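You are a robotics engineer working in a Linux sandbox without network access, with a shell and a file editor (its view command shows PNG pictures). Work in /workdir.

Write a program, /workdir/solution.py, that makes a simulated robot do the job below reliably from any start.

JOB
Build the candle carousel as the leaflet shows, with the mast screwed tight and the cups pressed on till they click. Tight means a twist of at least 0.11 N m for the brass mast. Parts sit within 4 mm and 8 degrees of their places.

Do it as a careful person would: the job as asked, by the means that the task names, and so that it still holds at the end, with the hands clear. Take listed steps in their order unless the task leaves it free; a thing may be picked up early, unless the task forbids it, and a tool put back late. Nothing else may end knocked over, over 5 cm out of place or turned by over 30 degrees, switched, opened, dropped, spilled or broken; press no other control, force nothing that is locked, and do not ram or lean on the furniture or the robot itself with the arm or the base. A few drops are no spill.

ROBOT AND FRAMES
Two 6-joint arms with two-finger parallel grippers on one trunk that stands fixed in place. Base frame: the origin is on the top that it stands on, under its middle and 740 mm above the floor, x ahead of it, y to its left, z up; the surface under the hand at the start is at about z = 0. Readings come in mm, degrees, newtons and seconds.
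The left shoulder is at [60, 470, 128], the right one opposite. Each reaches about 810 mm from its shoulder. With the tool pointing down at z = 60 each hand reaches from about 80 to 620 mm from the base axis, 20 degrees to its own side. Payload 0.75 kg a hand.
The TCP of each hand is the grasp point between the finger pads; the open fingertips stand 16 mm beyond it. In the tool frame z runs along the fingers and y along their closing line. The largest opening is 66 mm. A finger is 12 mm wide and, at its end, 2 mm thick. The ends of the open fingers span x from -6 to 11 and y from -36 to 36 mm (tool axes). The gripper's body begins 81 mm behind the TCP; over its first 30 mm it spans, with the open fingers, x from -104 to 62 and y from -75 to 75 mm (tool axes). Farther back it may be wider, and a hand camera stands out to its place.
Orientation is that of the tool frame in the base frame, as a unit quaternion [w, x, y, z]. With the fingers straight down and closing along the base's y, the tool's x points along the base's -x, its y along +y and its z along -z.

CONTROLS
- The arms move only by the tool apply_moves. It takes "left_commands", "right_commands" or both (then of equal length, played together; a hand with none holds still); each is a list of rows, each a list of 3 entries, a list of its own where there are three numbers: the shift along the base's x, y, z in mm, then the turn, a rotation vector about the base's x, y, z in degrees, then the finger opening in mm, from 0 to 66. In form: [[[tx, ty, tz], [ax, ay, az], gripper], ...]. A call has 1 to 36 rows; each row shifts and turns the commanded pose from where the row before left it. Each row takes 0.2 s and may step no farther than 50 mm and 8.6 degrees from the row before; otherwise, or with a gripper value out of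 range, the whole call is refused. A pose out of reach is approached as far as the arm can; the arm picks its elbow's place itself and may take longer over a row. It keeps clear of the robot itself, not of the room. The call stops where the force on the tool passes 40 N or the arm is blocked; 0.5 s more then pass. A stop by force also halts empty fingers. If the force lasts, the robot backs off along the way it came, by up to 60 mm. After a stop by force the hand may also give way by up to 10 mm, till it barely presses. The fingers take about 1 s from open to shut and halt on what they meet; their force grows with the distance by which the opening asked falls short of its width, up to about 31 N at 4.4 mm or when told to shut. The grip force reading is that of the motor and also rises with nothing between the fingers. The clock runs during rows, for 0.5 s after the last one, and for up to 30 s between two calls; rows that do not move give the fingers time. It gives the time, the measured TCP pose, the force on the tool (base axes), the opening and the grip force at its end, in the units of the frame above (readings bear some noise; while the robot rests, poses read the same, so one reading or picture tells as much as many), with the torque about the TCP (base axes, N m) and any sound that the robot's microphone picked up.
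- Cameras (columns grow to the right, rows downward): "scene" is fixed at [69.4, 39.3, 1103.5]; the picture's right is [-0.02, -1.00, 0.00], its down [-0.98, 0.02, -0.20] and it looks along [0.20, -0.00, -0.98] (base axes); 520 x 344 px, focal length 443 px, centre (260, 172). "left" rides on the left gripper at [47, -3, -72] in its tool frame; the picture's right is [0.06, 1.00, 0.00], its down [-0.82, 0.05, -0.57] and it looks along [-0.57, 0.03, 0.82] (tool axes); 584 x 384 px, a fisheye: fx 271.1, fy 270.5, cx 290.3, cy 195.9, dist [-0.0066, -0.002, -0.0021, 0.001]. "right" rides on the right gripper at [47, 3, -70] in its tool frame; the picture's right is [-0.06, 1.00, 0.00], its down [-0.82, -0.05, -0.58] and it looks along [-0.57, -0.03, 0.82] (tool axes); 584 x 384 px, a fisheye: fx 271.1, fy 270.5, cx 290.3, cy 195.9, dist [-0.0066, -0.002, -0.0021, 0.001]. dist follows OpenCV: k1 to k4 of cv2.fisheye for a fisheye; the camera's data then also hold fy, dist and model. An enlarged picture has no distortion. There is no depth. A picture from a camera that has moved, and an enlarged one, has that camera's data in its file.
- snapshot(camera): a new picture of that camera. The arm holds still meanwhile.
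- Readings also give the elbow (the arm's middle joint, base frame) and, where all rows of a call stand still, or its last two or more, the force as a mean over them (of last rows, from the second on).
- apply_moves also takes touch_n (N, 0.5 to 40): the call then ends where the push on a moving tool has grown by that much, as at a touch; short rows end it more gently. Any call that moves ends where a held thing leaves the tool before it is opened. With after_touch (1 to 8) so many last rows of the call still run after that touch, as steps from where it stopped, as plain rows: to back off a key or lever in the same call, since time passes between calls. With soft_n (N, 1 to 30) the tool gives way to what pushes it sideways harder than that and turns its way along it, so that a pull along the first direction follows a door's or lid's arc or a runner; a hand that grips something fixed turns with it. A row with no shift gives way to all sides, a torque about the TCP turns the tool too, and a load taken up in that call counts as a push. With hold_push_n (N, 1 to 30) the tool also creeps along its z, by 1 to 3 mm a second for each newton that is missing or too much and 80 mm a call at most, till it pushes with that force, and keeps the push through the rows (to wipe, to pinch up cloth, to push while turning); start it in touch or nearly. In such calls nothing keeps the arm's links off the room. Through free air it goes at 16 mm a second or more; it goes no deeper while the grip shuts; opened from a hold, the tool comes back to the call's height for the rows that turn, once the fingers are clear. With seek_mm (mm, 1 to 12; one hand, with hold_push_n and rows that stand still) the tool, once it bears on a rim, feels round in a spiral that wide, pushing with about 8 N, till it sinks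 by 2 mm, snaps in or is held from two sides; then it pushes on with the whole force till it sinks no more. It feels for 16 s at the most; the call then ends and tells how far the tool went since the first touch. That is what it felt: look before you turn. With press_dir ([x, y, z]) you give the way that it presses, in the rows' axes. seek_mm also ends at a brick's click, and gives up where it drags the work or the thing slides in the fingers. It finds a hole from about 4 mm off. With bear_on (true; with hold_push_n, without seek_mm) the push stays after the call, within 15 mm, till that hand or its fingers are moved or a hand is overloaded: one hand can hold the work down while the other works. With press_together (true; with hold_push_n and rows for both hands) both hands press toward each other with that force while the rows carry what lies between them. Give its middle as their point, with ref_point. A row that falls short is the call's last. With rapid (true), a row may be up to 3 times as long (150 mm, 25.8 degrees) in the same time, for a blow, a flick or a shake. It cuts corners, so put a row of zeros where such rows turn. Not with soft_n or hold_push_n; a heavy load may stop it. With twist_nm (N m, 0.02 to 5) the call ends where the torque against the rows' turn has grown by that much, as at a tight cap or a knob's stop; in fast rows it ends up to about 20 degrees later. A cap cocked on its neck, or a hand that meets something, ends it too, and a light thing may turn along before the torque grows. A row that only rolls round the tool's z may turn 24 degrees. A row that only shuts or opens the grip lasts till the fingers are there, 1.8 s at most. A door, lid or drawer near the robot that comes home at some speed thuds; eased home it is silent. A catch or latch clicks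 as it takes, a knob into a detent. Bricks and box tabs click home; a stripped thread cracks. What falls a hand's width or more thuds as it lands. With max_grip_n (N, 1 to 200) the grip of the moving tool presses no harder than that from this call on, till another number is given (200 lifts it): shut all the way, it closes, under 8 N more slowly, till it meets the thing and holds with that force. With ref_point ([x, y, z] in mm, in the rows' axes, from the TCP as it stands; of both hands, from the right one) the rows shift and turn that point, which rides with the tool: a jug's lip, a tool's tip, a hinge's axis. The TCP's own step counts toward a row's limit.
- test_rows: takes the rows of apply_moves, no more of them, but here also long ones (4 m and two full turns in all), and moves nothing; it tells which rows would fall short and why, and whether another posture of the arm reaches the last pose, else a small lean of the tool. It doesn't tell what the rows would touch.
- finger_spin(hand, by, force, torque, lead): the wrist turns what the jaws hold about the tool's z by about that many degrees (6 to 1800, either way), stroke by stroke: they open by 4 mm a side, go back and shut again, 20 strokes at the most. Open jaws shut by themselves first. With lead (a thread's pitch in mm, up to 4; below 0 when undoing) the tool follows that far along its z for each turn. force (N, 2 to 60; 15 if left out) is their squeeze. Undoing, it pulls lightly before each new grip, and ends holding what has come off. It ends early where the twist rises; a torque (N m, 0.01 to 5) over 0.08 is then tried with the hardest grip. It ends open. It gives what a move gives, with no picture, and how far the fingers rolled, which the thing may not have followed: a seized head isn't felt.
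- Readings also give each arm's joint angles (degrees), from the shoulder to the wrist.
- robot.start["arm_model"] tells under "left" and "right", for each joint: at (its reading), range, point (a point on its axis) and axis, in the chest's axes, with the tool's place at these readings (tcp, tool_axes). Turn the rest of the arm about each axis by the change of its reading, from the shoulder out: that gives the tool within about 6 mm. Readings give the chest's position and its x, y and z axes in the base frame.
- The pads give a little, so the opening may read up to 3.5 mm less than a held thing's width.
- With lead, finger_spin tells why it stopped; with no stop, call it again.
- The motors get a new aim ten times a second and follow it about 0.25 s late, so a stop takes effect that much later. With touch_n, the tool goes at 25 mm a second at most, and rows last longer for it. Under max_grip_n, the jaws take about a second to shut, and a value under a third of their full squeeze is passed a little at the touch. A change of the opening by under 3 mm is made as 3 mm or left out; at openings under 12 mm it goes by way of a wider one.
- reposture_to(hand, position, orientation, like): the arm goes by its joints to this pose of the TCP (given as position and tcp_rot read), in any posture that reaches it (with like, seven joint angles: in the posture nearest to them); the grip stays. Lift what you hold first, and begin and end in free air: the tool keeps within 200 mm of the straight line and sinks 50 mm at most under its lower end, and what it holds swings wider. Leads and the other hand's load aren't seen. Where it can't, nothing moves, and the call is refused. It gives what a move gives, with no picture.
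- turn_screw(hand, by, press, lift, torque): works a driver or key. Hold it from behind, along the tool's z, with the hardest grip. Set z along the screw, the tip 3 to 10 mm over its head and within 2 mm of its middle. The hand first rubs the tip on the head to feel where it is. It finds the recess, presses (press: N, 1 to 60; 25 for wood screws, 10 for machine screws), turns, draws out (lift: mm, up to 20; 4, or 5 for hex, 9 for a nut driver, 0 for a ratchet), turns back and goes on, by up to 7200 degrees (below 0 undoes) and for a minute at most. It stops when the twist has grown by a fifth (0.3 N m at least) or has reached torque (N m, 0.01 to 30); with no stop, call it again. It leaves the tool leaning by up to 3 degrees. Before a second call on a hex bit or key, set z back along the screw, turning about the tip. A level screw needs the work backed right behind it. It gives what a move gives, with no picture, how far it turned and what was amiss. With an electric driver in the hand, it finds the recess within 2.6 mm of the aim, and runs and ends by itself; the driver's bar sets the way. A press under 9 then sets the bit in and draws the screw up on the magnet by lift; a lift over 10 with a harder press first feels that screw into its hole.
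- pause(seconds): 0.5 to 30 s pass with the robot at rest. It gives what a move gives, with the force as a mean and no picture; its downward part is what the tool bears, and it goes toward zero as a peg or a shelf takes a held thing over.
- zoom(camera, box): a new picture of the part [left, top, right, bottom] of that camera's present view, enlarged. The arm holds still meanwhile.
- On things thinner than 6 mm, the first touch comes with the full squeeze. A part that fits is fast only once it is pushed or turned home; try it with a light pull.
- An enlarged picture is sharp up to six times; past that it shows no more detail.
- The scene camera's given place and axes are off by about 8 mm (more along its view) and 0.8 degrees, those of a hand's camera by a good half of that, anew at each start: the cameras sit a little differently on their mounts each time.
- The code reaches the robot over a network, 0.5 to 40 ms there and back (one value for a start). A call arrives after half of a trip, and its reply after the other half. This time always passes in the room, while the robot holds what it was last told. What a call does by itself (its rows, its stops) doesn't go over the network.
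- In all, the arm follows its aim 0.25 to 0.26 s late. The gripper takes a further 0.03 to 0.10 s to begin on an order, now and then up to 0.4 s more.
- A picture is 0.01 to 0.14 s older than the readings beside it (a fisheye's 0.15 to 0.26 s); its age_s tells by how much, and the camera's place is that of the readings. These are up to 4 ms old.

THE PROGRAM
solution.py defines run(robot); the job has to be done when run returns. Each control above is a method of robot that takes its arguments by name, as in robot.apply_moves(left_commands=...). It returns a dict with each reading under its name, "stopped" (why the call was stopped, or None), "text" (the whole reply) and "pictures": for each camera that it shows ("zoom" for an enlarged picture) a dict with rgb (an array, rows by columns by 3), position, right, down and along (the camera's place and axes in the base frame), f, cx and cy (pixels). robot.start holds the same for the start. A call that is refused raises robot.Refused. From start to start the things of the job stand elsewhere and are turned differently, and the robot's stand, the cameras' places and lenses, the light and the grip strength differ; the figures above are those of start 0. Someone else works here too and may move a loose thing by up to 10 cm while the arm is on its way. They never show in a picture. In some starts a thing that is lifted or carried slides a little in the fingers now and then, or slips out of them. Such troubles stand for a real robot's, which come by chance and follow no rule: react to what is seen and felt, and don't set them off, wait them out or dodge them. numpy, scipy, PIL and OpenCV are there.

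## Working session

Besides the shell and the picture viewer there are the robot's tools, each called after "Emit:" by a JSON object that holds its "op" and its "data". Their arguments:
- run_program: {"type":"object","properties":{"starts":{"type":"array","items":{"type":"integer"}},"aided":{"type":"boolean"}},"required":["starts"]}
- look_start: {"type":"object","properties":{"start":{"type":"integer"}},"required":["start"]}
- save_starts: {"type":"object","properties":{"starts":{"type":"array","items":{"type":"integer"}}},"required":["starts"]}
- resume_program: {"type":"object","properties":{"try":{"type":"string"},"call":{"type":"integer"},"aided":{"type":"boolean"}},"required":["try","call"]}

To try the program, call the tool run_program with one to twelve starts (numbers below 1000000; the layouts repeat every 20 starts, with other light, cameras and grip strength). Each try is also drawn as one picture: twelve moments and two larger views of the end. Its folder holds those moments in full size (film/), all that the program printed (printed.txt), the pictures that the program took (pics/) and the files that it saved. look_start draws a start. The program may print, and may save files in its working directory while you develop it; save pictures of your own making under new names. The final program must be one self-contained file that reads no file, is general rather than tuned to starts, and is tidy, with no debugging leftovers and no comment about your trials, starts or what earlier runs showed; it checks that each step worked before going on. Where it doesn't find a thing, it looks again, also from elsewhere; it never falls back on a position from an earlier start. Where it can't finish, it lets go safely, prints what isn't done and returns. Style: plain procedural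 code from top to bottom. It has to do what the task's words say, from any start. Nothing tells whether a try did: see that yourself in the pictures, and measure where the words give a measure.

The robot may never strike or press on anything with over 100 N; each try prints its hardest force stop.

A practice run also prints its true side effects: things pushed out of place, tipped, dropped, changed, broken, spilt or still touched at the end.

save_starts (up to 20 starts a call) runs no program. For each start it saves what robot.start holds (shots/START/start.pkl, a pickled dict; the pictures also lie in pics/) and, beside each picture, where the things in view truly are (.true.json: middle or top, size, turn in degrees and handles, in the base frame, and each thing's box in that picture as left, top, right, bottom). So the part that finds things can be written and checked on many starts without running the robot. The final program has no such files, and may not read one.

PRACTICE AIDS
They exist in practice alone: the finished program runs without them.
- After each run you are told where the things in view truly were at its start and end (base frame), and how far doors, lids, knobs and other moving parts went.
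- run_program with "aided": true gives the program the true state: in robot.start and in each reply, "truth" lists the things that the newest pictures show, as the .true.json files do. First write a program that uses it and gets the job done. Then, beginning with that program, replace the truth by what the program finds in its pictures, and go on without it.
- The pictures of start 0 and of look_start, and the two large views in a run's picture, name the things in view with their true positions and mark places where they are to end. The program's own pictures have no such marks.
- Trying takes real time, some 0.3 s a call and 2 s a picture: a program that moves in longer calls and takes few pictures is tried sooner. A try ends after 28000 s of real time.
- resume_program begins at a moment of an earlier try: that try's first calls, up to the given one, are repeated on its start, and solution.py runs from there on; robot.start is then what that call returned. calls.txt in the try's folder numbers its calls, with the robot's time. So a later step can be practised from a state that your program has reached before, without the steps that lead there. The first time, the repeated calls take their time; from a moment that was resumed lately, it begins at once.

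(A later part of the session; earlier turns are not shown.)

```bash
cd /workdir && cat src/30_see* src/35_shapes* | head -c 29000
```

```text
# ---------------------------------------------------------------- cameras and outlines

def view_of(hand, picture):
    """A picture with what is needed to project into it."""
    fisheye = picture.get("model") == "fisheye"
    return {"hand": hand, "joints": solve(hand, read_pose(hand)), "opening": opening(hand),
            "image": picture["rgb"].astype(np.float32), "pose": tool_pose(hand) @ ARM[hand]["mount"],
            "screens": [(fingers(opening(hand), 0.6), tool_pose(hand))],
            "focal": np.array([picture["f"], picture.get("fy", picture["f"])]),
            "centre": np.array([picture["cx"], picture["cy"]]) - 0.5,
            "bend": np.r_[picture["dist"][::-1], 1.0] if fisheye else None}


def project(view, points):
    p = carry(inverse(view["pose"]), points)
    if view["bend"] is None:
        scale = 1 / np.maximum(p[..., 2], 1e-3)
    else:
        off = np.hypot(p[..., 0], p[..., 1]) + 1e-9
        angle = np.arctan2(off, p[..., 2])
        scale = angle * np.polyval(view["bend"], angle**2) / off
    return view["centre"] + view["focal"] * p[..., :2] * scale[..., None]


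def rays(view, pixels):
    xy = (np.asarray(pixels, float) - view["centre"]) / view["focal"]
    off = np.linalg.norm(xy, axis=-1, keepdims=True) + 1e-9
    angle = np.arctan(off)
    if view["bend"] is not None:
        for _ in range(5):
            angle = off / np.polyval(view["bend"], np.minimum(angle, 1.4) ** 2)
    return np.concatenate([np.sin(angle) * xy / off, np.cos(angle)], -1) @ view["pose"][:3, :3].T


def on_level(view, pixels, height):
    ray, eye = rays(view, pixels), view["pose"][:3, 3]
    return eye + ray * (height - eye[2]) / np.minimum(ray[..., 2:], -1e-3)


def in_picture(view, pixels, border=4):
    rows, columns = view["image"].shape[:2]
    inside = (pixels > border).all(-1) & (pixels < [columns - 1 - border, rows - 1 - border]).all(-1)
    if view["bend"] is not None:
        inside &= np.linalg.norm(pixels - view["centre"], axis=-1) < 280
    return inside


def snapshot(hand):
    return view_of(hand, call("snapshot", camera=hand)["pictures"][hand])


def close_up(hand, points, border=12):
    """An enlarged picture round these points."""
    wide = dict(ARM[hand]["lens"], pose=tool_pose(hand) @ ARM[hand]["mount"])
    pixels = np.clip(project(wide, points), [20, 0], [564, 384])
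    half = np.clip((pixels.max(0) - pixels.min(0)).max() / 2 + border, 40, 190)
    middle = np.clip((pixels.max(0) + pixels.min(0)) / 2, half, np.array([584, 384]) - half)
    box = np.r_[middle - half, middle + half].round().astype(int).tolist()
    return view_of(hand, call("zoom", camera=hand, box=box)["pictures"]["zoom"])


def turned(profile, step, at=(0, 0, 0)):
    """A solid of revolution; a profile row is radius, height and how well that crease shows."""
    return {"profile": np.array(profile, float), "step": step, "at": np.array(at, float)}


def faceted(faces, step, edges=None):
    """A solid of flat faces, each of which is seen whole from its middle."""
    faces = [np.array(face, float) for face in faces]
    sides = [(face[i - 1], face[i], face.mean(0)) for face in faces for i in range(len(face))]
    if edges is None:
        edges = {tuple(((a + b) / 2).round(2)): (a, b) for a, b, _ in sides}.values()
    points, tangents = [], []
    for a, b in edges:
        count = int(np.linalg.norm(b - a) / step + 0.5)
        points += [a + (b - a) * (i + 0.5) / count for i in range(count)]
        tangents += [unit(b - a)] * count
    return {"triangles": np.array(sides), "points": np.array(points), "tangents": np.array(tangents)}


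def hides(model, points, eye):
    """Which of the points the model hides from the eye, all in the model's frame."""
    hidden = np.zeros(len(points), bool)
    way = eye - points
    for solid in model:
        if "profile" in solid:
            (r0, z0), (r1, z1) = solid["profile"][:-1, :2].T, solid["profile"][1:, :2].T
            z1 = np.where(np.abs(z1 - z0) < 1e-3, z0 + 1e-3, z1)
            (px, py, pz), (dx, dy, dz) = (points - solid["at"]).T[:, :, None], way.T[:, :, None]
            slope = (r1 - r0) / (z1 - z0)
            m, n = r0 + slope * (pz - z0), slope * dz
            a, b, c = dx * dx + dy * dy - n * n, px * dx + py * dy - m * n, px * px + py * py - m * m
            root = np.sqrt(np.maximum(b * b - a * c, 0))
            for sign in (-1, 1):
                t = (sign * root - b) / (a + 1e-12)
                share = (pz + t * dz - z0) / (z1 - z0)
                hidden |= ((root > 0) & (t > 0) & (t < 1) & (share >= 0) & (share <= 1)).any(1)
        else:
            a, b, c = np.moveaxis(solid["triangles"] - eye, 1, 0)
            volume = np.sum(np.cross(a, b) * c, 1)
            shares = np.stack([-way @ np.cross(u, v).T for u, v in ((b, c), (c, a), (a, b))]) / (volume + 1e-12)
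            hidden |= ((shares >= 0).all(0) & (shares.sum(0) > 1.002)).any(1)
    return hidden


def turned_outline(solid, eye, coarse):
    """Silhouette and creases of a solid of revolution, as points, tangents and weights."""
    profile, step, eye = solid["profile"], solid["step"] * coarse, eye - solid["at"]
    along = unit(np.diff(profile[:, :2], axis=0))
    normal = along[:, ::-1] * [1, -1]
    out, bearing = np.hypot(eye[0], eye[1]), np.arctan2(eye[1], eye[0])
    rows = []
    for i, (nr, nz) in enumerate(normal):
        count = int(np.linalg.norm(profile[i + 1, :2] - profile[i, :2]) / step + 0.5)
        if nr > 0.05 and count:
            r, z = np.linspace(profile[i, :2], profile[i + 1, :2], 2 * count + 1)[1::2].T
            cosine = (nr * r + nz * (z - eye[2])) / (nr * out + 1e-9)
            for sign in (-1, 1):
                rows.append(np.broadcast_arrays(r, z, bearing + sign * np.arccos(np.clip(cosine, -1, 1)),
                                                nr, nz, 0.0, *along[i], np.abs(cosine) < 0.97))
        r, z, crease = profile[i]
        if i and r > 0.3:
            angle = np.linspace(0, 2 * np.pi, max(8, int(2 * np.pi * r / step)), endpoint=False)
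            one, two = [n[0] * (out * np.cos(angle - bearing) - r) + n[1] * (eye[2] - z) > 0 for n in normal[i - 1:i + 1]]
            rows.append(np.broadcast_arrays(r, z, angle, *unit(normal[i - 1] + normal[i]), 1.0, 0.0, 0.0,
                                            np.where(one != two, crease >= 0, max(crease, 0) * one)))
    rows = np.hstack([np.array(row, float) for row in rows])
    r, z, angle, nr, nz, round_, tr, tz, weight = rows[:, rows[-1] > 0, None]
    radial = np.hstack([np.cos(angle), np.sin(angle), 0 * angle])
    points = solid["at"] + (r + 0.02 * nr) * radial + (z + 0.02 * nz) * UP
    return points, round_ * np.cross(UP, radial) + tr * radial + tz * UP, weight[:, 0]


def outline(view, model, pose, screens=(), coarse=1.0):
    """The model's edges that the view shows: points and tangents in its own frame, and weights."""
    eye = carry(inverse(pose), view["pose"][:3, 3])
    parts = [turned_outline(solid, eye, coarse) if "profile" in solid else
             (solid["points"], solid["tangents"], np.ones(len(solid["points"]))) for solid in model]
    points, tangents, weights = (np.concatenate(column) for column in zip(*parts))
    keep = in_picture(view, project(view, carry(pose, points))) & ~hides(model, points, eye)
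    for screen, place in (*view["screens"], *screens):
        keep[keep] = ~hides(screen, carry(inverse(place) @ pose, points[keep]), carry(inverse(place), view["pose"][:3, 3]))
    return points[keep], tangents[keep], weights[keep]


def pixel_normals(view, pose, points, tangents):
    pixels = project(view, carry(pose, points))
    along = unit(project(view, carry(pose, points + 0.1 * tangents)) - pixels)
    return pixels, along[:, ::-1] * [-1, 1]


def nearest_edges(view, pixels, normals, spread):
    """For each outline pixel, the offset along its normal to the likeliest edge, and that edge's strength."""
    offsets = np.arange(-3 * spread - 3, 3 * spread + 3.01, 0.5)
    colours = 0
    for aside in (-1.5, 0, 1.5):
        at = pixels[:, None] + offsets[:, None] * normals[:, None] + aside * normals[:, None, ::-1] * [1, -1]
        colours = colours + cv2.remap(view["image"], at.astype(np.float32), None, cv2.INTER_LINEAR,
                                      borderMode=cv2.BORDER_REPLICATE) / 3
    slope = 2 * np.linalg.norm(gaussian_filter1d(colours, 2, axis=1, order=1), axis=2)
    strength = slope / (gaussian_filter1d(colours.mean(2), 4, axis=1) + 40)
    peak = strength == maximum_filter1d(strength, 3, axis=1)
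    peak[:, :3] = peak[:, -3:] = False
    merit = peak * np.minimum(strength, 0.12) * np.exp(-0.5 * (offsets / spread) ** 2)
    row, best = np.arange(len(pixels)), np.clip(merit.argmax(1), 1, len(offsets) - 2)
    a, b, c = strength[row, best - 1], strength[row, best], strength[row, best + 1]
    return offsets[best] + np.clip(0.25 * (a - c) / np.minimum(a - 2 * b + c, -1e-9), -0.5, 0.5), b * peak[row, best]


def refine(views, model, pose, prior, screens=(), spreads=(6, 4, 3, 2, 1.5, 1.5)):
    """Draws the model's outline onto the edges in the views.

    prior is a frame, the pose expected there, and how far the thing may be from that along and about
    the frame's axes. Returns the pose and the share of the outline that lies on an edge.
    """
    pivot, expected, leeway = prior
    support = 0.0
    for spread in spreads:
        lines, offsets, weights = [], [], []
        for view in views:
            points, tangents, weight = outline(view, model, pose, screens)
            if len(points) < 8:
                continue
            pixels, normals = pixel_normals(view, pose, points, tangents)
            offset, strength = nearest_edges(view, pixels, normals, spread)
            nudged = [project(view, carry(pivot @ twist(0.01 * six) @ inverse(pivot) @ pose, points)) for six in np.eye(6)]
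            lines.append(np.stack([np.sum((p - pixels) * normals, 1) for p in nudged], 1) / 0.01)
            offsets.append(offset)
            weights.append(np.c_[weight, np.minimum(strength / 0.04, 1)])
        if not lines:
            return pose, 0.0
        slopes, offset, (weight, clear) = np.vstack(lines), np.concatenate(offsets), np.vstack(weights).T
        astray = twist_of(inverse(pivot) @ pose @ inverse(expected) @ pivot)
        stiffness = np.diag((1.0 + spread) ** 2 / np.square(leeway))
        step = np.zeros(6)
        for scale in (1.0, 0.6, 0.4, 0.4):
            trust = weight * clear / (1 + ((offset - slopes @ step) / (scale * spread)) ** 2) ** 2
            step = np.linalg.solve(slopes.T @ (trust[:, None] * slopes) + stiffness,
                                   slopes.T @ (trust * offset) - stiffness @ astray)
        pose = twist(twist_of(pivot @ twist(step) @ inverse(pivot) @ pose))
        support = np.sum(weight * clear * np.exp(-0.5 * ((offset - slopes @ step) / 0.9) ** 2)) / max(weight.sum(), 30)
    return pose, support


def shifted_guesses(view, model, guesses, reach, screens=(), keep=4):
    """Slides each guess across the picture by up to reach mm and returns the best matches."""
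    eye = view["pose"][:3, 3]
    middle = np.mean([carry(guesses[0], s["at"] + UP * s["profile"][:, 1].mean() if "profile" in s else s["points"].mean(0))
                      for s in model], axis=0)
    far, spot = np.linalg.norm(middle - eye), project(view, middle)
    pixel = far / view["focal"][0]
    shrink = int(np.clip(round(reach / pixel / 16), 1, 4))
    cells = int(reach / pixel / shrink) + 1
    small = cv2.resize(view["image"], None, fx=1 / shrink, fy=1 / shrink, interpolation=cv2.INTER_AREA)
    small = cv2.GaussianBlur(small, (0, 0), 0.8)
    gx, gy = (cv2.Sobel(small, cv2.CV_32F, *order) / 8 / (small.mean(2, keepdims=True) + 40) for order in ((1, 0), (0, 1)))
    size = np.sqrt(np.sum(gx * gx + gy * gy, 2)) + 1e-6
    answers = []
    for angle in np.arange(12) * np.pi / 12:
        match = np.linalg.norm(gx * np.cos(angle) + gy * np.sin(angle), axis=2) / size
        answer = cv2.GaussianBlur((size / (size + 0.05) * match**8).astype(np.float32), (0, 0), 0.8)
        answers.append(np.pad(answer - 0.7 * cv2.blur(answer, (15, 15)), cells + 1))
    found = []
    for guess in guesses:
        points, tangents, weights = outline(view, model, guess, screens, 1.5)
        if len(points) < 8:
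            continue
        pixels, normals = pixel_normals(view, guess, points, tangents)
        kinds = np.round(np.arctan2(normals[:, 1], normals[:, 0]) / np.pi * 12).astype(int) % 12
        score = np.zeros((2 * cells + 1, 2 * cells + 1), np.float32)
        for (x, y), kind, weight in zip(np.round((pixels + 0.5) / shrink + 0.5).astype(int), kinds, weights / (weights.sum() + 10)):
            score += np.float32(weight) * answers[kind][y:y + 2 * cells + 1, x:x + 2 * cells + 1]
        for _ in range(2):
            y, x = np.unravel_index(score.argmax(), score.shape)
            shift = far * (rays(view, spot + shrink * (np.array([x, y]) - cells)) - rays(view, spot))
            found.append((-score[y, x], len(found), moved(guess, shift)))
            score[max(y - 3, 0):y + 4, max(x - 3, 0):x + 4] = -1
    return [pose for _, _, pose in sorted(found)[:keep]]


def locate(views, model, guesses, reach, prior, screens=(), good=0.78, rounds=4):
    """The best pose near the guesses, and its support."""
    def worth(fit):
        return fit[1] - 0.05 * min(np.linalg.norm(fit[0][:3, 3] - guess[:3, 3]) / reach for guess in guesses) ** 2

    pivot, _, leeway = prior
    chance = np.random.default_rng(0)
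    starts, best = guesses[:1] + shifted_guesses(views[0], model, guesses, reach, screens, 3), (guesses[0], 0.0)
    for _ in range(rounds):
        fits = [refine(views, model, pose, prior, screens, (12, 7, 4, 2.5)) for pose in starts]
        fit = refine(views, model, max(fits, key=worth)[0], prior, screens, (4, 2.5, 1.5, 1.5))
        best = max(best, fit, key=worth)
        if best[1] > good:
            break
        shaken = [pivot @ twist(chance.normal(size=6) * np.minimum(leeway, 4) * 0.7) @ inverse(pivot) @ pose
                  for pose in [best[0], guesses[0]] * 4]
        starts = shaken[:3] + shifted_guesses(views[0], model, shaken, reach, screens, 3)
    return best


# ---------------------------------------------------------------- shapes, each with its origin under its foot

BASE_TOP, STUD_TOP, PEG_TOP, PEG_CIRCLE = 13.0, 24.0, 20.8, 47.1
PEGS = [PEG_CIRCLE * heading(120 * k) for k in range(3)]
DISC = turned([(0, 3, 0), (75, 3, -1), (75, 10.5, 0), (72, 13, 0), (0, 13, 0)], 3.0)
STUD = turned([(0, 13, 0), (3, 13, -1), (3, 22.8, 0), (1.9, 24, 0.5), (0, 24, 0)], 0.8)
PEG_SOLIDS = [turned([(0, 13, 0), (3.92, 13, -1), (3.92, 19.3, 0.5), (2.8, 20.8, 0.5), (0, 20.8, 0)], 0.8, at) for at in PEGS]
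BASE = [DISC, STUD] + PEG_SOLIDS


def prism(one, two, step):
    return faceted([one, two] + [[one[i - 1], one[i], two[i], two[i - 1]] for i in range(len(one))], step)


def box(half_x, half_y, height):
    foot = np.array([(-half_x, -half_y, 0), (half_x, -half_y, 0), (half_x, half_y, 0), (-half_x, half_y, 0)])
    return prism(foot, foot + height * UP, 2.5)


BLADE = np.array([(9, -3.5, 0), (56, -15.5, 0), (62, -11, 0), (62, 11, 0), (56, 15.5, 0), (9, 3.5, 0)]) @ about(0, 25).T + 11.3 * UP
BLADES = [BLADE @ about(2, 45 * k).T for k in range(8)]
STAR = np.array([about(0, 36 * k) @ UP * (10.9 if k % 2 else 23.7) + 36 * UP for k in range(10)])
STAR_FACES = [STAR + [4.85, 0, 0], STAR - [4.85, 0, 0]]
SHAPES = {
    "base": BASE,
    "mast": [turned([(0, 0, 0), (12, 0, 0), (12, 11.5, 0.3), (5.95, 17.5, 0.2), (5.95, 85, -1), (9.45, 89, 0.3), (9.45, 118, 0.5),
                     (4, 123, 0.3), (2.47, 123, 0), (2.47, 148, 0.3), (0, 150, 0)], 1.0)],
    "cup": [turned([(0, 0, 0), (15.9, 0, 0), (15.9, 8.9, -1), (19, 8.9, 0), (19, 10.9, 0.5), (9.48, 11, 0.3), (9.48, 28.5, 0.5),
                    (8.96, 29, 0), (8.17, 29, 0.5), (6.97, 27.7, 1), (6.97, 12, 0), (0, 12, 0)], 0.8)],
    "candle": [turned([(0, 0, 0), (6.42, 0, 0), (6.42, 70.9, 0.5), (2.45, 75, 0.2), (0.58, 75, 0), (0.58, 81.8, 0), (0, 81.8, 0)], 0.8)],
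    "fan": [turned([(0, 0, 0), (9, 0, 0), (9, 26, 0.7), (9, 39.55, 0.5), (8.55, 40, 0), (4.7, 40, 1), (3.47, 38.75, 1),
                    (3.47, 26, 0), (0, 26, 0)], 0.7),
            faceted(BLADES, 3.0, [(blade[i], blade[i + 1]) for blade in BLADES for i in (0, 2, 4)])],
    "star": [prism(*STAR_FACES, 1.5), faceted(STAR_FACES, 0.6, list(zip(*STAR_FACES))[::2]),
             turned([(0, 0, 0), (3, 0, 0), (3, 25, -1), (0, 25, 0)], 0.7)],
    "block": [box(20, 20, 18)],
    "rack": [box(20, 75, 26)]}

FINGER_TIP = np.array([(7.7, 0, 16), (-2.3, 0, 16), (-2.3, 1.55, 16), (7.7, 1.55, 16)])
FINGER_ROOT = np.array([(24, 5.6, -45), (-23.3, 5.6, -45), (-23.3, 26.5, -45), (20.5, 26.7, -45)])


def fingers(width, swell=0.0):
    """Both fingers in the tool frame, with the edges that the hand's camera sees against the room."""
    model = []
    for side in (-1, 1):
        growth = swell * np.array([(1, -1, 1), (-1, -1, 1), (-1, 1, 1), (1, 1, 1)])
        tip, root = [(ring + growth + [0, width / 2, 0]) * [1, side, 1] for ring in (FINGER_TIP, FINGER_ROOT)]
        faces = [tip, root] + [[tip[i - 1], tip[i], root[i], root[i - 1]] for i in range(4)]
        edges = [(tip[0], tip[1]), (tip[1], (tip[1] + root[1]) / 2), (tip[3], (2 * tip[3] + root[3]) / 3)]
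        model.append(faceted(faces, 0.8, edges))
    return model
```

```bash
cd /workdir && cat src/38_plan* src/40_calib* 
```

```text
# ---------------------------------------------------------------- keeping clear of things

FINGER_BOXES = np.array([[(-6, 0, 4), (11, 6.5, 16)], [(-12, 1, -12), (15.5, 13, 4)], [(-18, 2, -28), (20, 20, -12)],
                         [(-26, 4, -81), (24, 27, -28)]], float)
HAND_BOXES = np.array([[(-25, 0, -105), (25, 75, -81)], [(38, 0, -92), (64, 17, -62)], [(-35, 0, -235), (35, 38, -105)],
                       [(-120, 0, -140), (-30, 25, -88)]], float)
PARK = {hand: frame([280, 360 * SIDE[hand], 300], tool_axes(-70 * SIDE[hand], 25)) for hand in HANDS}
POLE = np.array([(0, 0, z, 55 if z < 50 else 30) for z in range(0, 700, 35)], float)


def column(radius, low, high, at=(0, 0)):
    return [(*at, z, radius) for z in np.linspace(low, high, int((high - low) / radius) + 2)]


def ring(count, reach, height, radius):
    return [(*(reach * heading(360 * k / count))[:2], height, radius) for k in range(count)]


BALLS = {"base": ring(16, 58, 4, 18) + ring(6, 28, 4, 18) + [(0, 0, 10, 15)],
         "mast": [(0, 0, 6, 14)] + column(7, 15, 86) + column(10.5, 92, 116) + column(3.5, 126, 148),
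         "cup": ring(8, 11, 6, 9) + [(0, 0, 22, 12)],
         "candle": column(7.3, 5, 70) + [(0, 0, 79, 3)],
         "fan": ring(20, 50, 10, 12) + ring(10, 28, 10, 11) + column(10, 6, 34),
         "star": [(0, 0, 38, 14), (0, 0, 54, 7), (0, 18, 43, 7), (0, -18, 43, 7), (0, 11, 22, 7), (0, -11, 22, 7), (0, 0, 4, 4)],
         "block": [(x, y, 7, 13) for x in (-11, 0, 11) for y in (-11, 0, 11)],
         "rack": [(x, y, 15, 13) for x in (-11, 11) for y in range(-66, 67, 12)]}


def balls_of(kind, pose):
    balls = np.array(BALLS[kind], float)
    return np.c_[carry(pose, balls[:, :3]), balls[:, 3]]


def gap_between(some, others):
    return (np.linalg.norm(some[:, None, :3] - others[:, :3], axis=2) - some[:, 3:] - others[:, 3]).min()


def hand_boxes(width):
    return np.concatenate([FINGER_BOXES + [0, width / 2, 0], HAND_BOXES])


def pose_of(name):
    for hand in HANDS:
        if ARM[hand]["load"] == name:
            return tool_pose(hand) @ THINGS[name]["in hand"]
    return THINGS[name]["pose"]


def obstacles(without=()):
    """Balls that cover the known things and the camera's pole."""
    return np.vstack([POLE] + [balls_of(thing["kind"], pose_of(name)) for name, thing in THINGS.items() if name not in without])


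def arm_balls(hand):
    pose, elbow, wrist = chain(hand, true_joints(hand))
    balls = [(*carry(pose, at), radius) for at, radius in (((0, 0, -10), 50), ((0, 0, -80), 80), ((-75, 0, -115), 55), ((0, 0, -150), 55))]
    return balls + [(*at, 45) for at in np.linspace(wrist, elbow, 7)]


def ease(hand, q):
    """How far the arm is from its limits and from sticking out sideways, in degrees or their worth."""
    wrist = chain(hand, q)[2] - SHOULDER[hand]
    outward = SIDE[hand] * max(UPPER_ARM[2] * np.sin(np.radians(q[0])) * np.sin(np.radians(q[1])), wrist[1], key=lambda y: SIDE[hand] * y)
    return min((q - JOINT_LOW).min(), (JOINT_HIGH - q).min(), (604 - np.linalg.norm(wrist)) / 2.5,
               (np.hypot(*wrist[:2]) - 175) / 3, (72 - outward) / 2)


def room(hand, q, balls, width, floor=0.0, load=None):
    """The least gap that the arm and its load leave to the balls, the floor and the leaflet behind the base."""
    pose, elbow, wrist = chain(hand, q)
    boxes = hand_boxes(width)
    local = carry(inverse(pose), balls[:, :3])
    local[:, 1] = np.abs(local[:, 1])
    outside = np.maximum(np.maximum(boxes[:, 0] - local[:, None], local[:, None] - boxes[:, 1]), 0)
    gaps = [np.linalg.norm(outside, axis=2).min(1) - balls[:, 3]]
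    share = np.clip((balls[:, :3] - wrist) @ (elbow - wrist) / FOREARM**2, 0, 1)
    gaps.append(np.linalg.norm(balls[:, :3] - wrist - np.outer(share, elbow - wrist), axis=1) - balls[:, 3] - 38)
    corners = np.vstack([np.c_[boxes[:, i, 0], side * boxes[:, 1, 1], boxes[:, k, 2]] for i in (0, 1) for k in (0, 1) for side in (-1, 1)])
    body = np.c_[carry(pose, corners), np.zeros(len(corners))]
    if load is not None:
        held = balls_of(load[0], pose @ load[1])
        gaps.append([gap_between(held, balls)])
        body = np.vstack([body, held])
    gaps.append(body[:, 2] - body[:, 3] - floor)
    if "base" in THINGS:
        x, _, z = THINGS["base"]["pose"][:3, 3]
        gaps.append(0.8 * (x + 140 - body[:, 0]) + 0.6 * (body[:, 2] - z) - body[:, 3])
    return np.concatenate(gaps).min()


def load_of(hand):
    name = ARM[hand]["load"]
    return name and (THINGS[name]["kind"], THINGS[name]["in hand"])


def route(hand, goal, margin=22.0, tries=500):
    """Joint angles along a free way to the goal: straight, or else by way of one or two poses between."""
    balls = np.vstack([obstacles([ARM[hand]["load"]]), arm_balls(HANDS[hand == "left"])])
    width, load, start, floor = max(opening(hand), ARM[hand]["grip"]), load_of(hand), tool_pose(hand), RUN["floor"]
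    limits = [0] + [ease(hand, solve(hand, pose)) - 1 for pose in (start, goal)]
    ends = [(pose[:3, 3], room(hand, solve(hand, pose), balls, width, floor, load)) for pose in (start, goal)]

    def free(a, b):
        path = line(hand, a, b, 20.0)
        steps = np.abs(np.diff([solve(hand, a)] + path, axis=0)).max(1)
        for i in sorted(range(len(path)), key=lambda i: i * 0.618 % 1):
            at = chain(hand, path[i])[0][:3, 3]
            need = min([margin] + [gap - 1 + 0.2 * np.linalg.norm(at - end) for end, gap in ends])
            if steps[i] > 25 or ease(hand, path[i]) < min(limits) or room(hand, path[i], balls, width, floor, load) < need:
                return None
        return path

    chance = np.random.default_rng(0)
    change = turn_of(goal[:3, :3] @ start[:3, :3].T)
    trees = [[(start, [])], [(goal, [])]]
    path = free(start, goal)
    for attempt in range(0 if path else tries):
        share, scatter = chance.uniform(-0.1, 1.1), min(20 + 2 * attempt, 160)
        at = start[:3, 3] + share * (goal[:3, 3] - start[:3, 3]) + scatter * chance.normal(size=3) * [0.7, 0.7, 0]
        at[2] += abs(chance.normal()) * (scatter + 40)
        wobble = scatter * chance.normal(size=3) * ([0, 0, 0.3] if load else [0.08, 0.08, 0.3])
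        between = frame(at, turn(wobble) @ turn(change * np.clip(share, 0, 1)) @ start[:3, :3])
        if ease(hand, solve(hand, between)) < 2:
            continue
        links = []
        for tree in trees:
            nearest = min(tree, key=lambda node: np.linalg.norm(node[0][:3, 3] - at))
            for pose, way in [tree[0]] + [nearest] * (nearest is not tree[0]):
                leg = free(between, pose)
                if leg:
                    links.append(leg + way)
                    tree.append((between, [solve(hand, between)] + links[-1]))
                    break
        if len(links) == 2:
            return links[0][::-1] + [solve(hand, between)] + links[1]
    return path


def travel(hand, goal, speed=1.0):
    """Takes the hand to the goal by a free way and tells whether it got there."""
    if not ARM[hand].get("anchored"):
        anchor(hand)
    note_hanging(hand)
    path = route(hand, goal)
    return bool(path) and not follow(hand, path, speed)["stopped"]


def parked(hand):
    return np.linalg.norm(tool_pose(hand)[:3, 3] - PARK[hand][:3, 3]) < 40


def park(hand):
    return parked(hand) or travel(hand, PARK[hand])


def go(hand, goal):
    """Like travel, once the other hand is out of the way."""
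    return park(HANDS[hand == "left"]) and travel(hand, goal)


def viewpoint(hand, target, azimuth, lean, distance):
    """The tool's pose from which the camera sees the target above the fingers, if the hand can be there."""
    axes = tool_axes(azimuth, lean)
    pose = frame(target - axes @ (distance * turn([0, -17, 0]) @ UP + ARM[hand]["mount"][:3, 3]), axes)
    q = solve(hand, pose)
    if ease(hand, q) > 3 and room(hand, q, obstacles([ARM[hand]["load"]]), 66, RUN["floor"], load_of(hand)) > 15:
        return pose
    return None


def viewpoints(hand, target, leans, distances):
    poses = [viewpoint(hand, target, *way) for way in itertools.product(range(-180, 180, 20), leans, distances)]
    return [pose for pose in poses if pose is not None]


def look_from(hand, pose):
    if not ARM[hand]["load"]:
        ARM[hand]["grip"] = 66.0
    return pose is not None and go(hand, pose) and not wait(hand, 1)["stopped"]


# ---------------------------------------------------------------- calibrating both arms on the base

def start_arm(hand):
    picture = RUN["robot"].start["pictures"][hand]
    axes = Rotation.from_matrix(np.stack([picture["right"], picture["down"], picture["along"]], 1)).as_matrix()
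    mount = inverse(read_pose(hand)) @ frame(picture["position"], axes)
    ARM[hand] = {"errors": np.zeros(8), "mount": mount, "given mount": mount, "finger mount": None,
                 "command": solve(hand, read_pose(hand)), "hanging": np.zeros(6), "slack": np.zeros(6), "anchored": False,
                 "grip": 66.0, "load": None, "sights": []}
    ARM[hand]["lens"] = view_of(hand, picture)


def find_mount(hand):
    """Places the camera on the hand by where it sees the fingers, at two openings."""
    views = []
    for width in (46, 18):
        wait(hand, 4, width)
        views.append(close_up(hand, carry(tool_pose(hand), [(10, -30, 16), (-12, 30, -10)]), 25))
    mount, poses = ARM[hand]["given mount"], []
    prior = (np.eye(4), np.eye(4), [5, 5, 5, 0.3, 0.3, 0.3])
    for view in views:
        view.update(pose=mount, screens=[])
        guesses = [frame(unit(mount[:3, 3]) * depth) for depth in (0, -5, 5, -10, 10)]
        pose, support = locate([view], fingers(view["opening"]), guesses, 13, prior)
        poses += [twist_of(pose)] * int(support > 0.5)
    wait(hand, 3, 66)
    if poses:
        ARM[hand]["mount"] = ARM[hand]["finger mount"] = inverse(twist(np.mean(poses, axis=0))) @ mount
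    return bool(poses)


def adjust():
    """Fits joint errors, camera mounts and the base's pose to all sights of the base."""
    base = THINGS["base"]["pose"]
    level = frame(base[:3, 3], about(2, azimuth_of(base[:3, 0])))

    def unpack(x):
        arms = {hand: (part[:8], twist(part[8:]) @ ARM[hand]["given mount"]) for hand, part in zip(HANDS, (x[4:18], x[18:]))}
        return level @ twist([*x[:3], 0, 0, x[3]]), arms

    def misfit(x):
        pose, arms = unpack(x)
        terms = [x[:4] / 50, x[4:] / np.tile([2, 1, 1, 3, 3, 3, 0.5, 0.5, 4, 4, 4, 0.4, 0.4, 0.4], 2)]
        for hand, (errors, mount) in arms.items():
            if ARM[hand]["finger mount"] is not None:
                terms.append(twist_of(ARM[hand]["finger mount"] @ inverse(mount)) / [0.15, 0.1, 0.3, 1, 1, 1])
            for q, seen in ARM[hand]["sights"]:
                camera = chain(hand, q + joint_error(q, errors))[0] @ mount
                terms.append(twist_of(inverse(pose) @ camera @ seen) / [0.4, 0.4, 0.5, 0.2, 0.2, 0.15])
        return np.concatenate(terms)

    x = np.concatenate([np.zeros(4)] + [np.r_[ARM[hand]["errors"], twist_of(ARM[hand]["mount"] @ inverse(ARM[hand]["given mount"]))]
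                                        for hand in HANDS])
    x = least_squares(misfit, x, max_nfev=6).x
    fit = least_squares(misfit, x, loss="soft_l1", f_scale=1.5, max_nfev=15)
    THINGS["base"]["pose"], arms = unpack(fit.x)
    for hand, (errors, mount) in arms.items():
        ARM[hand].update(errors=errors, mount=mount)
    return np.sqrt(np.mean(fit.fun**2))
```

```bash
cd /workdir && cat src/45_search* src/47_start* src/50_handle*
```

```text
# ---------------------------------------------------------------- searching the table

CELL = 4.0
GRID = np.stack(np.meshgrid(np.arange(60, 600, CELL), np.arange(-520, 520, CELL), indexing="ij"), -1)
BRASS, RED, WOOD, WAX, MAT, SEEN = range(6)
COLOUR = {"base": RED, "mast": BRASS, "cup": BRASS, "candle": WAX, "fan": BRASS, "star": RED, "block": WOOD, "rack": WOOD}
HOLDER = {"candle": "rack", "star": "block"}
NESTED = [{"candle", "rack"}, {"star", "block"}, {"candle", "cup"}, {"fan", "mast"}, {"star", "fan"}]
# for a part on its side: its middle's distance from the foot, the turn that is easily mistaken, and its middle's height at each tilt
LYING = {"mast": (75, 180, {90: 10.3}), "cup": (15, 360, {68: 20.3, 118: 14.8}), "candle": (38, 180, {90: 6.4}), "star": (36, 72, {90: 4.85})}
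INVENTORY = ["fan", "mast", "rack", "block", "star", "candle 1", "candle 2", "candle 3", "cup 1", "cup 2", "cup 3"]
SURE = 1.3  # a find that scores less gets a close look
SURVEY = [(360, 40), (190, 40), (190, 180), (190, 320), (360, 320), (360, 180)]


def ramp(value, low, high):
    return np.clip((value - low) / (high - low), 0, 1)


def tints(view):
    """For each pixel, how much it looks like each material, and whether it shows the room and not the black hand."""
    if "tints" not in view:
        red, green, blue = np.log(cv2.GaussianBlur(view["image"], (0, 0), 0.7) + 8).transpose(2, 0, 1)
        warm, yellow = red - green, green - blue
        greenish = (warm < -0.03) & (yellow > 0.03) & (green > 3.9)
        warm, yellow = [tone - np.median(np.r_[tone[greenish], [usual] * 500]) for tone, usual in ((warm, -0.2), (yellow, 0.18))]
        brass, scarlet, mat = ramp(yellow, 0.25, 0.52), ramp(warm, 0.6, 0.9), ramp(warm, 0.2, 0.1)
        seen = np.maximum(ramp(green, 3.6, 4.0), np.maximum(brass, scarlet))
        rest, tan = (1 - brass) * (1 - scarlet) * (1 - mat) * seen, ramp(yellow, 0.07, 0.16)
        view["tints"] = np.dstack([brass, scarlet, rest * tan, rest * (1 - tan), mat * seen * (1 - brass), seen]).astype(np.float32)
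    return view["tints"]


def layer(views, height):
    """A map of the level at this height: for each cell, the share of the views that show each material there."""
    points, total = np.dstack([GRID, np.full(GRID.shape[:2], height)]), 0
    for view in views:
        way = points - view["pose"][:3, 3]
        weight = unit(way)[..., 2:] ** 2 * (way[..., 2:] < 0)
        total = total + weight * cv2.remap(tints(view), project(view, points).astype(np.float32), None, cv2.INTER_LINEAR)
    return (total / (total[..., SEEN:] + 0.15)).astype(np.float32)


def smooth(values, size):
    return cv2.GaussianBlur(values, (0, 0), size / CELL)


def find_base(views):
    """The place where a red disc of the base's size lies on the green mat, if there is one."""
    seen = layer(views, 20.0)
    radius = CELL * np.hypot(*np.mgrid[-28:29, -28:29])
    disc, round_it = [(ring / ring.sum()).astype(np.float32) for ring in (radius < 70, (radius > 84) & (radius < 110))]
    score = cv2.filter2D(seen[..., RED], -1, disc - round_it) * cv2.filter2D(seen[..., MAT], -1, round_it)
    best = np.unravel_index(score.argmax(), score.shape)
    return frame([*GRID[best], 20.0 - BASE_TOP + 2]) if score[best] > 0.12 else None


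def lies(kind, pose):
    return kind in LYING and pose[2, 2] < 0.6


def stances(kind, lying):
    """The ways in which a thing may stand or lie on the mat, over the origin."""
    if lying:
        middle, _, heights = LYING[kind]
        return [frame((floor_level() + height) * UP, about(2, spin) @ about(1, tilt)) @ frame(-middle * UP)
                for tilt, height in heights.items() for spin in range(0, 360, 15)]
    spins = {"fan": range(0, 45, 9), "star": range(0, 180, 30), "block": range(0, 90, 30), "rack": range(0, 180, 15)}
    raised = {"star": 4, "candle": 6}.get(kind, 0)
    return [frame((floor_level() + raised) * UP, about(2, spin)) for spin in spins.get(kind, [0])]


def likely_places(views, kind, poses, count):
    """Free places at which the views show the kind's colour all over its body, and less of it round about."""
    layers, scores = {}, []
    for pose in poses:
        body, score = balls_of(kind, pose), 0
        for x, y, z, _ in body:
            level = 6 * round(z / 6)
            if level not in layers:
                layers[level] = layer(views, level)[..., COLOUR[kind]]
            score = score + np.roll(layers[level], (-round(x / CELL), -round(y / CELL)), (0, 1)) / len(body)
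        scores.append(smooth(score, 2) - 0.7 * smooth(score, 2.5 * body[:, 3].max()))
    score, which = np.max(scores, axis=0), np.argmax(scores, axis=0)
    score[GRID[..., 0] > THINGS["base"]["pose"][0, 3] + 145] = 0
    for name, thing in THINGS.items():
        for x, y, _, radius in balls_of(thing["kind"], pose_of(name)):
            near = np.linalg.norm(GRID - [x, y], axis=2) < radius + 6
            score[near] *= 1.1 if HOLDER.get(kind) == thing["kind"] else COLOUR[thing["kind"]] != COLOUR[kind]
    places = []
    while len(places) < count and score.max() > 0.12:
        best = np.unravel_index(score.argmax(), score.shape)
        places.append((score[best], np.r_[GRID[best], 0], poses[which[best]]))
        score[np.linalg.norm(GRID - GRID[best], axis=2) < 22] = 0
    return places


def named(kind):
    return [name for name, thing in THINGS.items() if thing["kind"] == kind]


def search(views, kind, lying):
    """Poses at which one more thing of this kind may be, each with how sure colour and outline make that."""
    poses, found = stances(kind, lying), []
    for score, place, stance in likely_places(views, kind, poses, 3):
        pose = moved(stance, place)
        middle = balls_of(kind, pose)[:, :3].mean(0)
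        pixels = [project(view, middle) for view in views]
        near = [view for view, (x, y) in zip(views, pixels) if in_picture(view, np.array([x, y]), 20)
                and tints(view)[int(y) - 12:int(y) + 13, int(x) - 12:int(x) + 13, SEEN].mean() > 0.8]
        near = sorted(near, key=lambda view: np.linalg.norm(view["pose"][:3, 3] - middle))[:4]
        if near:
            tilt = 12 if lying or kind in ("cup", "fan") else 1
            guesses = [pose] + [moved(other, place) for other in poses if kind != "rack"]
            prior = (frame(place + floor_level() * UP), pose, [12, 12, 0.5 * tilt, tilt, tilt, 60])
            pose, support = locate(near, SHAPES[kind], guesses, 12, prior, screens_near(middle, near), 0.5, 2)
            found.append((score + support, pose))
    return found


def collides(name, pose):
    """Whether the thing, at this pose, would be inside another known one."""
    kind = THINGS[name]["kind"]
    body = balls_of(kind, pose)
    in_base = carry(inverse(THINGS["base"]["pose"]), body[:, :3])
    related = [other for other, thing in THINGS.items() if other in (name, "base") or {kind, thing["kind"]} in NESTED]
    return np.any((np.hypot(*in_base[:, :2].T) < 70) & (in_base[:, 2] < BASE_TOP - 1)) or gap_between(body, obstacles(related)) < -6


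def missing():
    return [name for name in INVENTORY if name not in THINGS]


def keep_over_missing():
    """Raises the level that travelling hands stay above to the top of whatever hasn't been found."""
    RUN["floor"] = max([35.0] + [z + radius + 24 for name in missing() for _, _, z, radius in BALLS[name.split()[0]]])


def enter(name, views, fallen):
    """Enters the thing at the likeliest place that is beyond doubt or that a close look confirms."""
    kind = name.split()[0]
    found = search(views, kind, False) + (search(views, kind, True) if fallen and kind in LYING else [])
    for sure, pose in sorted(found, key=lambda one: -one[0])[:4]:
        keep_over_missing()
        THINGS[name] = {"kind": kind, "pose": pose, "built": False}
        if sure > 0.65 and not collides(name, pose):
            if not fallen and sure > (0.95 if kind in HOLDER.values() else SURE) or confirm(name):
                return
        del THINGS[name]


def overviews(attempt):
    """Yields views of the whole table from both hands, from other sides with each attempt."""
    for hand, (x, y) in itertools.product(sorted(HANDS, key=parked), SURVEY):
        poses = viewpoints(hand, [x, SIDE[hand] * y, 10], (-10, 0, 15), [370 - 25 * attempt])
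        poses.sort(key=lambda pose: -ease(hand, solve(hand, pose)))
        if poses and look_from(hand, poses[5 * attempt % len(poses)]):
            yield snapshot(hand)


def survey(fallen):
    """Looks over the whole table with both hands and enters the missing things, which may have fallen."""
    views = []
    for attempt in range(3):
        if not set(missing()) - set(HOLDER.values()):
            break
        keep_over_missing()
        views += overviews(attempt)
        RUN.setdefault("mat", layer(views, floor_level())[..., MAT])
        for name in missing():
            enter(name, views, fallen or attempt > 0)
    keep_over_missing()


# ---------------------------------------------------------------- getting ready

def sight_base(hand, rough):
    """A close look at the base: the view, the base's pose in it and the support."""
    pose = THINGS["base"]["pose"]
    if rough:
        pose = find_base([snapshot(hand)])
        if pose is None:
            return None, None, 0.0
    view = close_up(hand, carry(pose, [80 * heading(a) + 10 * UP for a in range(0, 360, 30)]), 24 if rough else 14)
    spins = sorted(range(-56, 60, 8), key=abs) if rough else (0, -4, 4)
    guesses = [pose @ frame(height * UP, about(2, spin)) for spin in spins for height in (0, -10, 10)]
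    return view, *locate([view], BASE, guesses, 30, (pose, pose, [20, 20, 20, 4, 4, 40 if rough else 5]), screens_for(view, "base"))


def calibrate_arm(hand):
    """Sights the base from postures that differ as much as the room allows."""
    sights, tried = ARM[hand]["sights"], []
    while len(sights) < 7 and len(tried) < 12:
        poses = viewpoints(hand, carry(THINGS["base"]["pose"], BASE_TOP * UP), (0, 15, 30, 42), (285, 345))
        postures = np.array([solve(hand, pose) for pose in poses]).reshape(-1, 6)
        novelty = [min([np.linalg.norm((q - other) / [20, 20, 20, 35, 25, 70]) for other in tried] + [1.8])
                   + min(ease(hand, q), 20) / 25 - abs(q[5]) / 400 for q in postures]
        if not poses:
            break
        tried.append(postures[np.argmax(novelty)])
        if look_from(hand, poses[np.argmax(novelty)]):
            view, pose, support = sight_base(hand, not sights)
            if support > 0.6:
                if not any(ARM[either]["sights"] for either in HANDS):
                    THINGS["base"]["pose"] = pose
                spin = azimuth_of(pose[:3, 0]) - azimuth_of(THINGS["base"]["pose"][:3, 0])
                sights.append((view["joints"], inverse(view["pose"]) @ pose @ frame(axes=about(2, -120 * round(spin / 120)))))
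                adjust()
    return len(sights) >= 3


def calibrate():
    """Finds the base and calibrates both arms by it. Tells whether that worked."""
    for hand in HANDS:
        start_arm(hand)
    for hand in sorted(HANDS, key=lambda hand: -abs(read_pose(hand)[1, 3])):
        park(hand)
    for hand in HANDS:
        if not find_mount(hand) and look_from(hand, viewpoint(hand, [250, 250 * SIDE[hand], 0], 0, 0, 370)):
            find_mount(hand)
    pose = find_base([snapshot(hand) for hand in HANDS])
    if pose is None:
        pose = find_base(list(overviews(0)))
    if pose is None:
        return False
    THINGS["base"] = {"kind": "base", "pose": pose, "built": True}
    return all(calibrate_arm(hand) for hand in HANDS)


# ---------------------------------------------------------------- looking at one thing

def screens_near(point, views, but=None):
    """The known things that may hide this point from the views."""
    way = np.vstack([np.linspace(point, view["pose"][:3, 3], 8) for view in views])
    return [(SHAPES[thing["kind"]], pose_of(name)) for name, thing in THINGS.items() if name not in (but, "base")
            and np.linalg.norm(balls_of(thing["kind"], pose_of(name))[:, None, :3] - way, axis=2).min() < 90]


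def screens_for(view, name):
    return screens_near(extent(name).mean(0), [view], name)


def extent(name):
    balls = balls_of(THINGS[name]["kind"], pose_of(name))
    return np.vstack([balls[:, :3] + balls[:, 3:] * way for way in np.vstack([np.eye(3), -np.eye(3)])])


def sight(view, name, reach, leeway):
    """Where the view shows a thing that is near its known place, and how well."""
    pose, kind = pose_of(name), THINGS[name]["kind"]
    middle, alike = LYING[kind][:2] if lies(kind, pose) else (0, 360)
    pivot = frame(carry(pose, middle * UP))
    span = leeway[5] if leeway[5] >= 10 and (middle or kind in ("base", "fan", "star")) else 0
    fits = []
    for flip in range(0, 360, alike if span >= 30 else 360):
        guesses = [pivot @ frame(axes=about(2, flip + spin)) @ inverse(pivot) @ pose for spin in sorted(range(-span, span + 1, 5), key=abs)]
        fits.append(locate([view], SHAPES[kind], guesses, reach, (pivot, guesses[0], leeway), screens_for(view, name)))
    pose, support = max(fits, key=lambda fit: fit[1])
    if middle and kind != "star":
        pose = pose @ frame(axes=about(2, azimuth_of(-pose[2, :3])))
    return pose, support


def sight_load(hand):
    """Measures how the load sits in the hand, also where it has slid or swung between the fingers."""
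    name = ARM[hand]["load"]
    view, was, tool, thing = close_up(hand, extent(name)), pose_of(name), tool_pose(hand), THINGS[name]
    model, pivot = SHAPES[thing["kind"]], tool @ frame(thing["grip"]["pinch"])
    pose, support = locate([view], model, [was], 6, (pivot, was, [3, 1, 3, 1, 5, 3]), screens_for(view, name))
    if support < max(0.6, 0.85 * thing["support"]):
        view = close_up(hand, np.vstack([extent(name), extent(name) - 30 * UP]), 20)
        guesses = [moved(pivot @ frame(axes=about(1, swung)) @ inverse(pivot) @ was, -slid * UP)
                   for slid in range(0, 36, 5) for swung in (0, -8, 8, -18, 18)]
        wide = locate([view], model, guesses, 8, (pivot, was, [15, 1, 15, 1, 20, 5]), screens_for(view, name))
        if wide[1] > support + 0.05:
            pose, support = wide
    if support > 0.45:
        thing.update({"in hand": inverse(tool) @ pose, "support": support})
    return support


def inspect(name, reach, leeway, looks=3):
    """Goes to look at a thing from the sides that show most of it. Returns its pose and the support."""
    kind, pose = THINGS[name]["kind"], pose_of(name)
    options = []
    for distance in ({"base": 290, "mast": 240, "rack": 290}.get(kind, 200), 330, 400):
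        for hand in HANDS:
            for tool in viewpoints(hand, extent(name).mean(0), (15, 35, 50), [distance]):
                view = dict(ARM[hand]["lens"], pose=tool @ ARM[hand]["mount"], screens=[])
                shown = outline(view, SHAPES[kind], pose, screens_for(view, name), 2.0)[2].sum()
                options.append((shown * (1 + 0.3 * (not parked(hand))) + 0.1 * ease(hand, solve(hand, tool)), hand, tool))
        if options:
            break
    best = pose, 0.0
    while options and looks and best[1] < 0.6:
        _, hand, tool = max(options, key=lambda option: option[0])
        options = [option for option in options if angle_between(option[2][:3, 1], tool[:3, 1]) > 45]
        if look_from(hand, tool):
            best = max(best, sight(close_up(hand, extent(name), 12 + reach), name, reach, leeway), key=lambda fit: fit[1])
            looks -= 1
    return best


def confirm(name):
    """Tells whether two close looks find a loose thing about where it is believed to be, and notes its pose."""
    for reach, leeway in ((22, [20, 20, 8, 12, 12, 30]), (8, [8, 8, 4, 5, 5, 5])):
        pose, support = inspect(name, reach, leeway, 2)
        if support < 0.58 or collides(name, pose):
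            return False
        THINGS[name]["pose"] = pose
    return True


# ---------------------------------------------------------------- choosing a grip

AZIMUTHS = range(-180, 180, 15)
# height: of the grip on the part; pinch: that point in the tool frame; open: the opening beforehand; lean: the one preferred;
# symmetry: the part may be turned by multiples of this at its seat
USUAL = {"force": 200, "leans": range(0, 61, 10), "azimuths": AZIMUTHS, "symmetry": 15}
SIDEWAYS = {"lean": 60, "leans": (*range(-110, -39, 10), *range(60, 111, 10)), "azimuths": (-180, 0), "symmetry": 15}
GRIPS = {"mast": dict(USUAL, height=96, pinch=(0, 0, 5), open=44, width=18.9, lean=0),
         "cup": dict(USUAL, height=19.5, pinch=(2.5, 0, 12), open=40, width=19.0, lean=30),
         "candle": dict(USUAL, height=56, pinch=(2, 0, 9), open=34, width=12.8, lean=25, force=20),
         "fan": dict(USUAL, height=23.5, pinch=(2, 0, 12), open=40, width=18.0, lean=20, symmetry=45, azimuths=[a for a in AZIMUTHS if a % 45]),
         "star": dict(USUAL, height=35, pinch=(2, 0, 10), open=32, width=9.7, lean=20, symmetry=180, azimuths=(-90, 90)),
         "lying mast": dict(SIDEWAYS, height=100, pinch=(2.7, 0, 11.5), open=34, width=18.9, force=200),
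         "lying cup": dict(SIDEWAYS, height=21, pinch=(2.7, 0, 12), open=40, width=19.0, force=200, lean=40,
                           leans=(*range(-80, -19, 10), *range(20, 81, 10))),
         "lying candle": dict(SIDEWAYS, height=52, pinch=(2.7, 0, 13.5), open=28, width=12.8, force=20),
         "lying star": dict(SIDEWAYS, height=43.3, pinch=(2.7, 0, 15), open=64, width=45.0, force=200)}


def style_of(name):
    kind = THINGS[name]["kind"]
    return "lying " + kind if lies(kind, pose_of(name)) else kind


def grip_pose(grip, pose, azimuth, lean):
    """The tool's pose on a part; azimuth and lean count in the part's own frame."""
    axes = tool_axes(azimuth, lean)
    return pose @ frame(grip["height"] * UP - axes @ grip["pinch"], axes)


def backed(pose, distance):
    return moved(pose, -distance * pose[:3, 2])


def floor_level():
    return THINGS["base"]["pose"][2, 3]


def grip_merit(hand, grip, pose, azimuth, lean, balls):
    """Above 0 where the hand can come to the part, hold it and raise it; the more the safer."""
    tool = grip_pose(grip, pose, azimuth, lean)
    poses = (tool, backed(tool, 45), moved(tool, 40 * UP))
    joints = [solve(hand, at) for at in poses]
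    merit = min(ease(hand, q) for q in joints)
    if -4 < merit < 0:
        merit -= max(np.linalg.norm(chain(hand, q)[0][:3, 3] - at[:3, 3]) for q, at in zip(joints, poses)) / 12
    if merit <= -4:
        return -99.0
    floor = floor_level() - 8 if pose[2, 2] > 0.6 else carry(tool, grip["pinch"])[2] - 15
    return min(merit, *(room(hand, q, balls, grip["open"], floor) - 3 for q in joints))


def merits(grip, pose, without, azimuths=AZIMUTHS):
    """The merit of every way to hold a part at this pose, by hand, lean and azimuth."""
    balls = obstacles(without)
    return np.array([[[grip_merit(hand, grip, pose, azimuth, lean, balls) if azimuth in azimuths else -99.0
                       for azimuth in AZIMUTHS] for lean in grip["leans"]] for hand in HANDS])


def best_move(grip, taking, putting, symmetry):
    """The best hold that serves at both ends: its worth, hand, lean, azimuth, and the spin of the part on the way."""
    options = []
    for spin in range(-180, 180, symmetry):
        there = np.roll(putting, -spin // AZIMUTHS.step, axis=2)
        worth = np.minimum(np.minimum(taking, there), 14) + 0.05 * (np.minimum(taking, 25) + np.minimum(there, 25))
        worth -= 0.05 * np.minimum(np.abs(np.array(grip["leans"]) - grip["lean"]), 60)[:, None] + abs(spin) / 150
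        hand, lean, azimuth = np.unravel_index(worth.argmax(), worth.shape)
        options.append((worth.max(), HANDS[hand], grip["leans"][lean], AZIMUTHS[azimuth], spin))
    return max(options)


def free_spots(name, lying):
    """Poses on the bare mat round the base in which the part could stand, or be left by a hand that took it lying."""
    kind, base, balls = THINGS[name]["kind"], THINGS["base"]["pose"], obstacles([name])
    rests, spots = [frame(floor_level() * UP)], []
    if lying:
        tipped = [frame((floor_level() + 8) * UP, about(2, spin) @ about(1, 30)) for spin in range(0, 360, 45)]
        rests = tipped if kind == "cup" else stances(kind, True)[::3]
    for reach, azimuth in itertools.product((125, 185), range(0, 360, 30)):
        place = carry(base, reach * heading(azimuth)) * [1, 1, 0]
        under = np.linalg.norm(GRID - place[:2], axis=2) < 28
        if under.any() and np.percentile(RUN["mat"][under], 3) > 0.55:
            spots += [moved(rest, place) for rest in rests if gap_between(balls_of(kind, moved(rest, place)), balls) > 18]
    return spots
```

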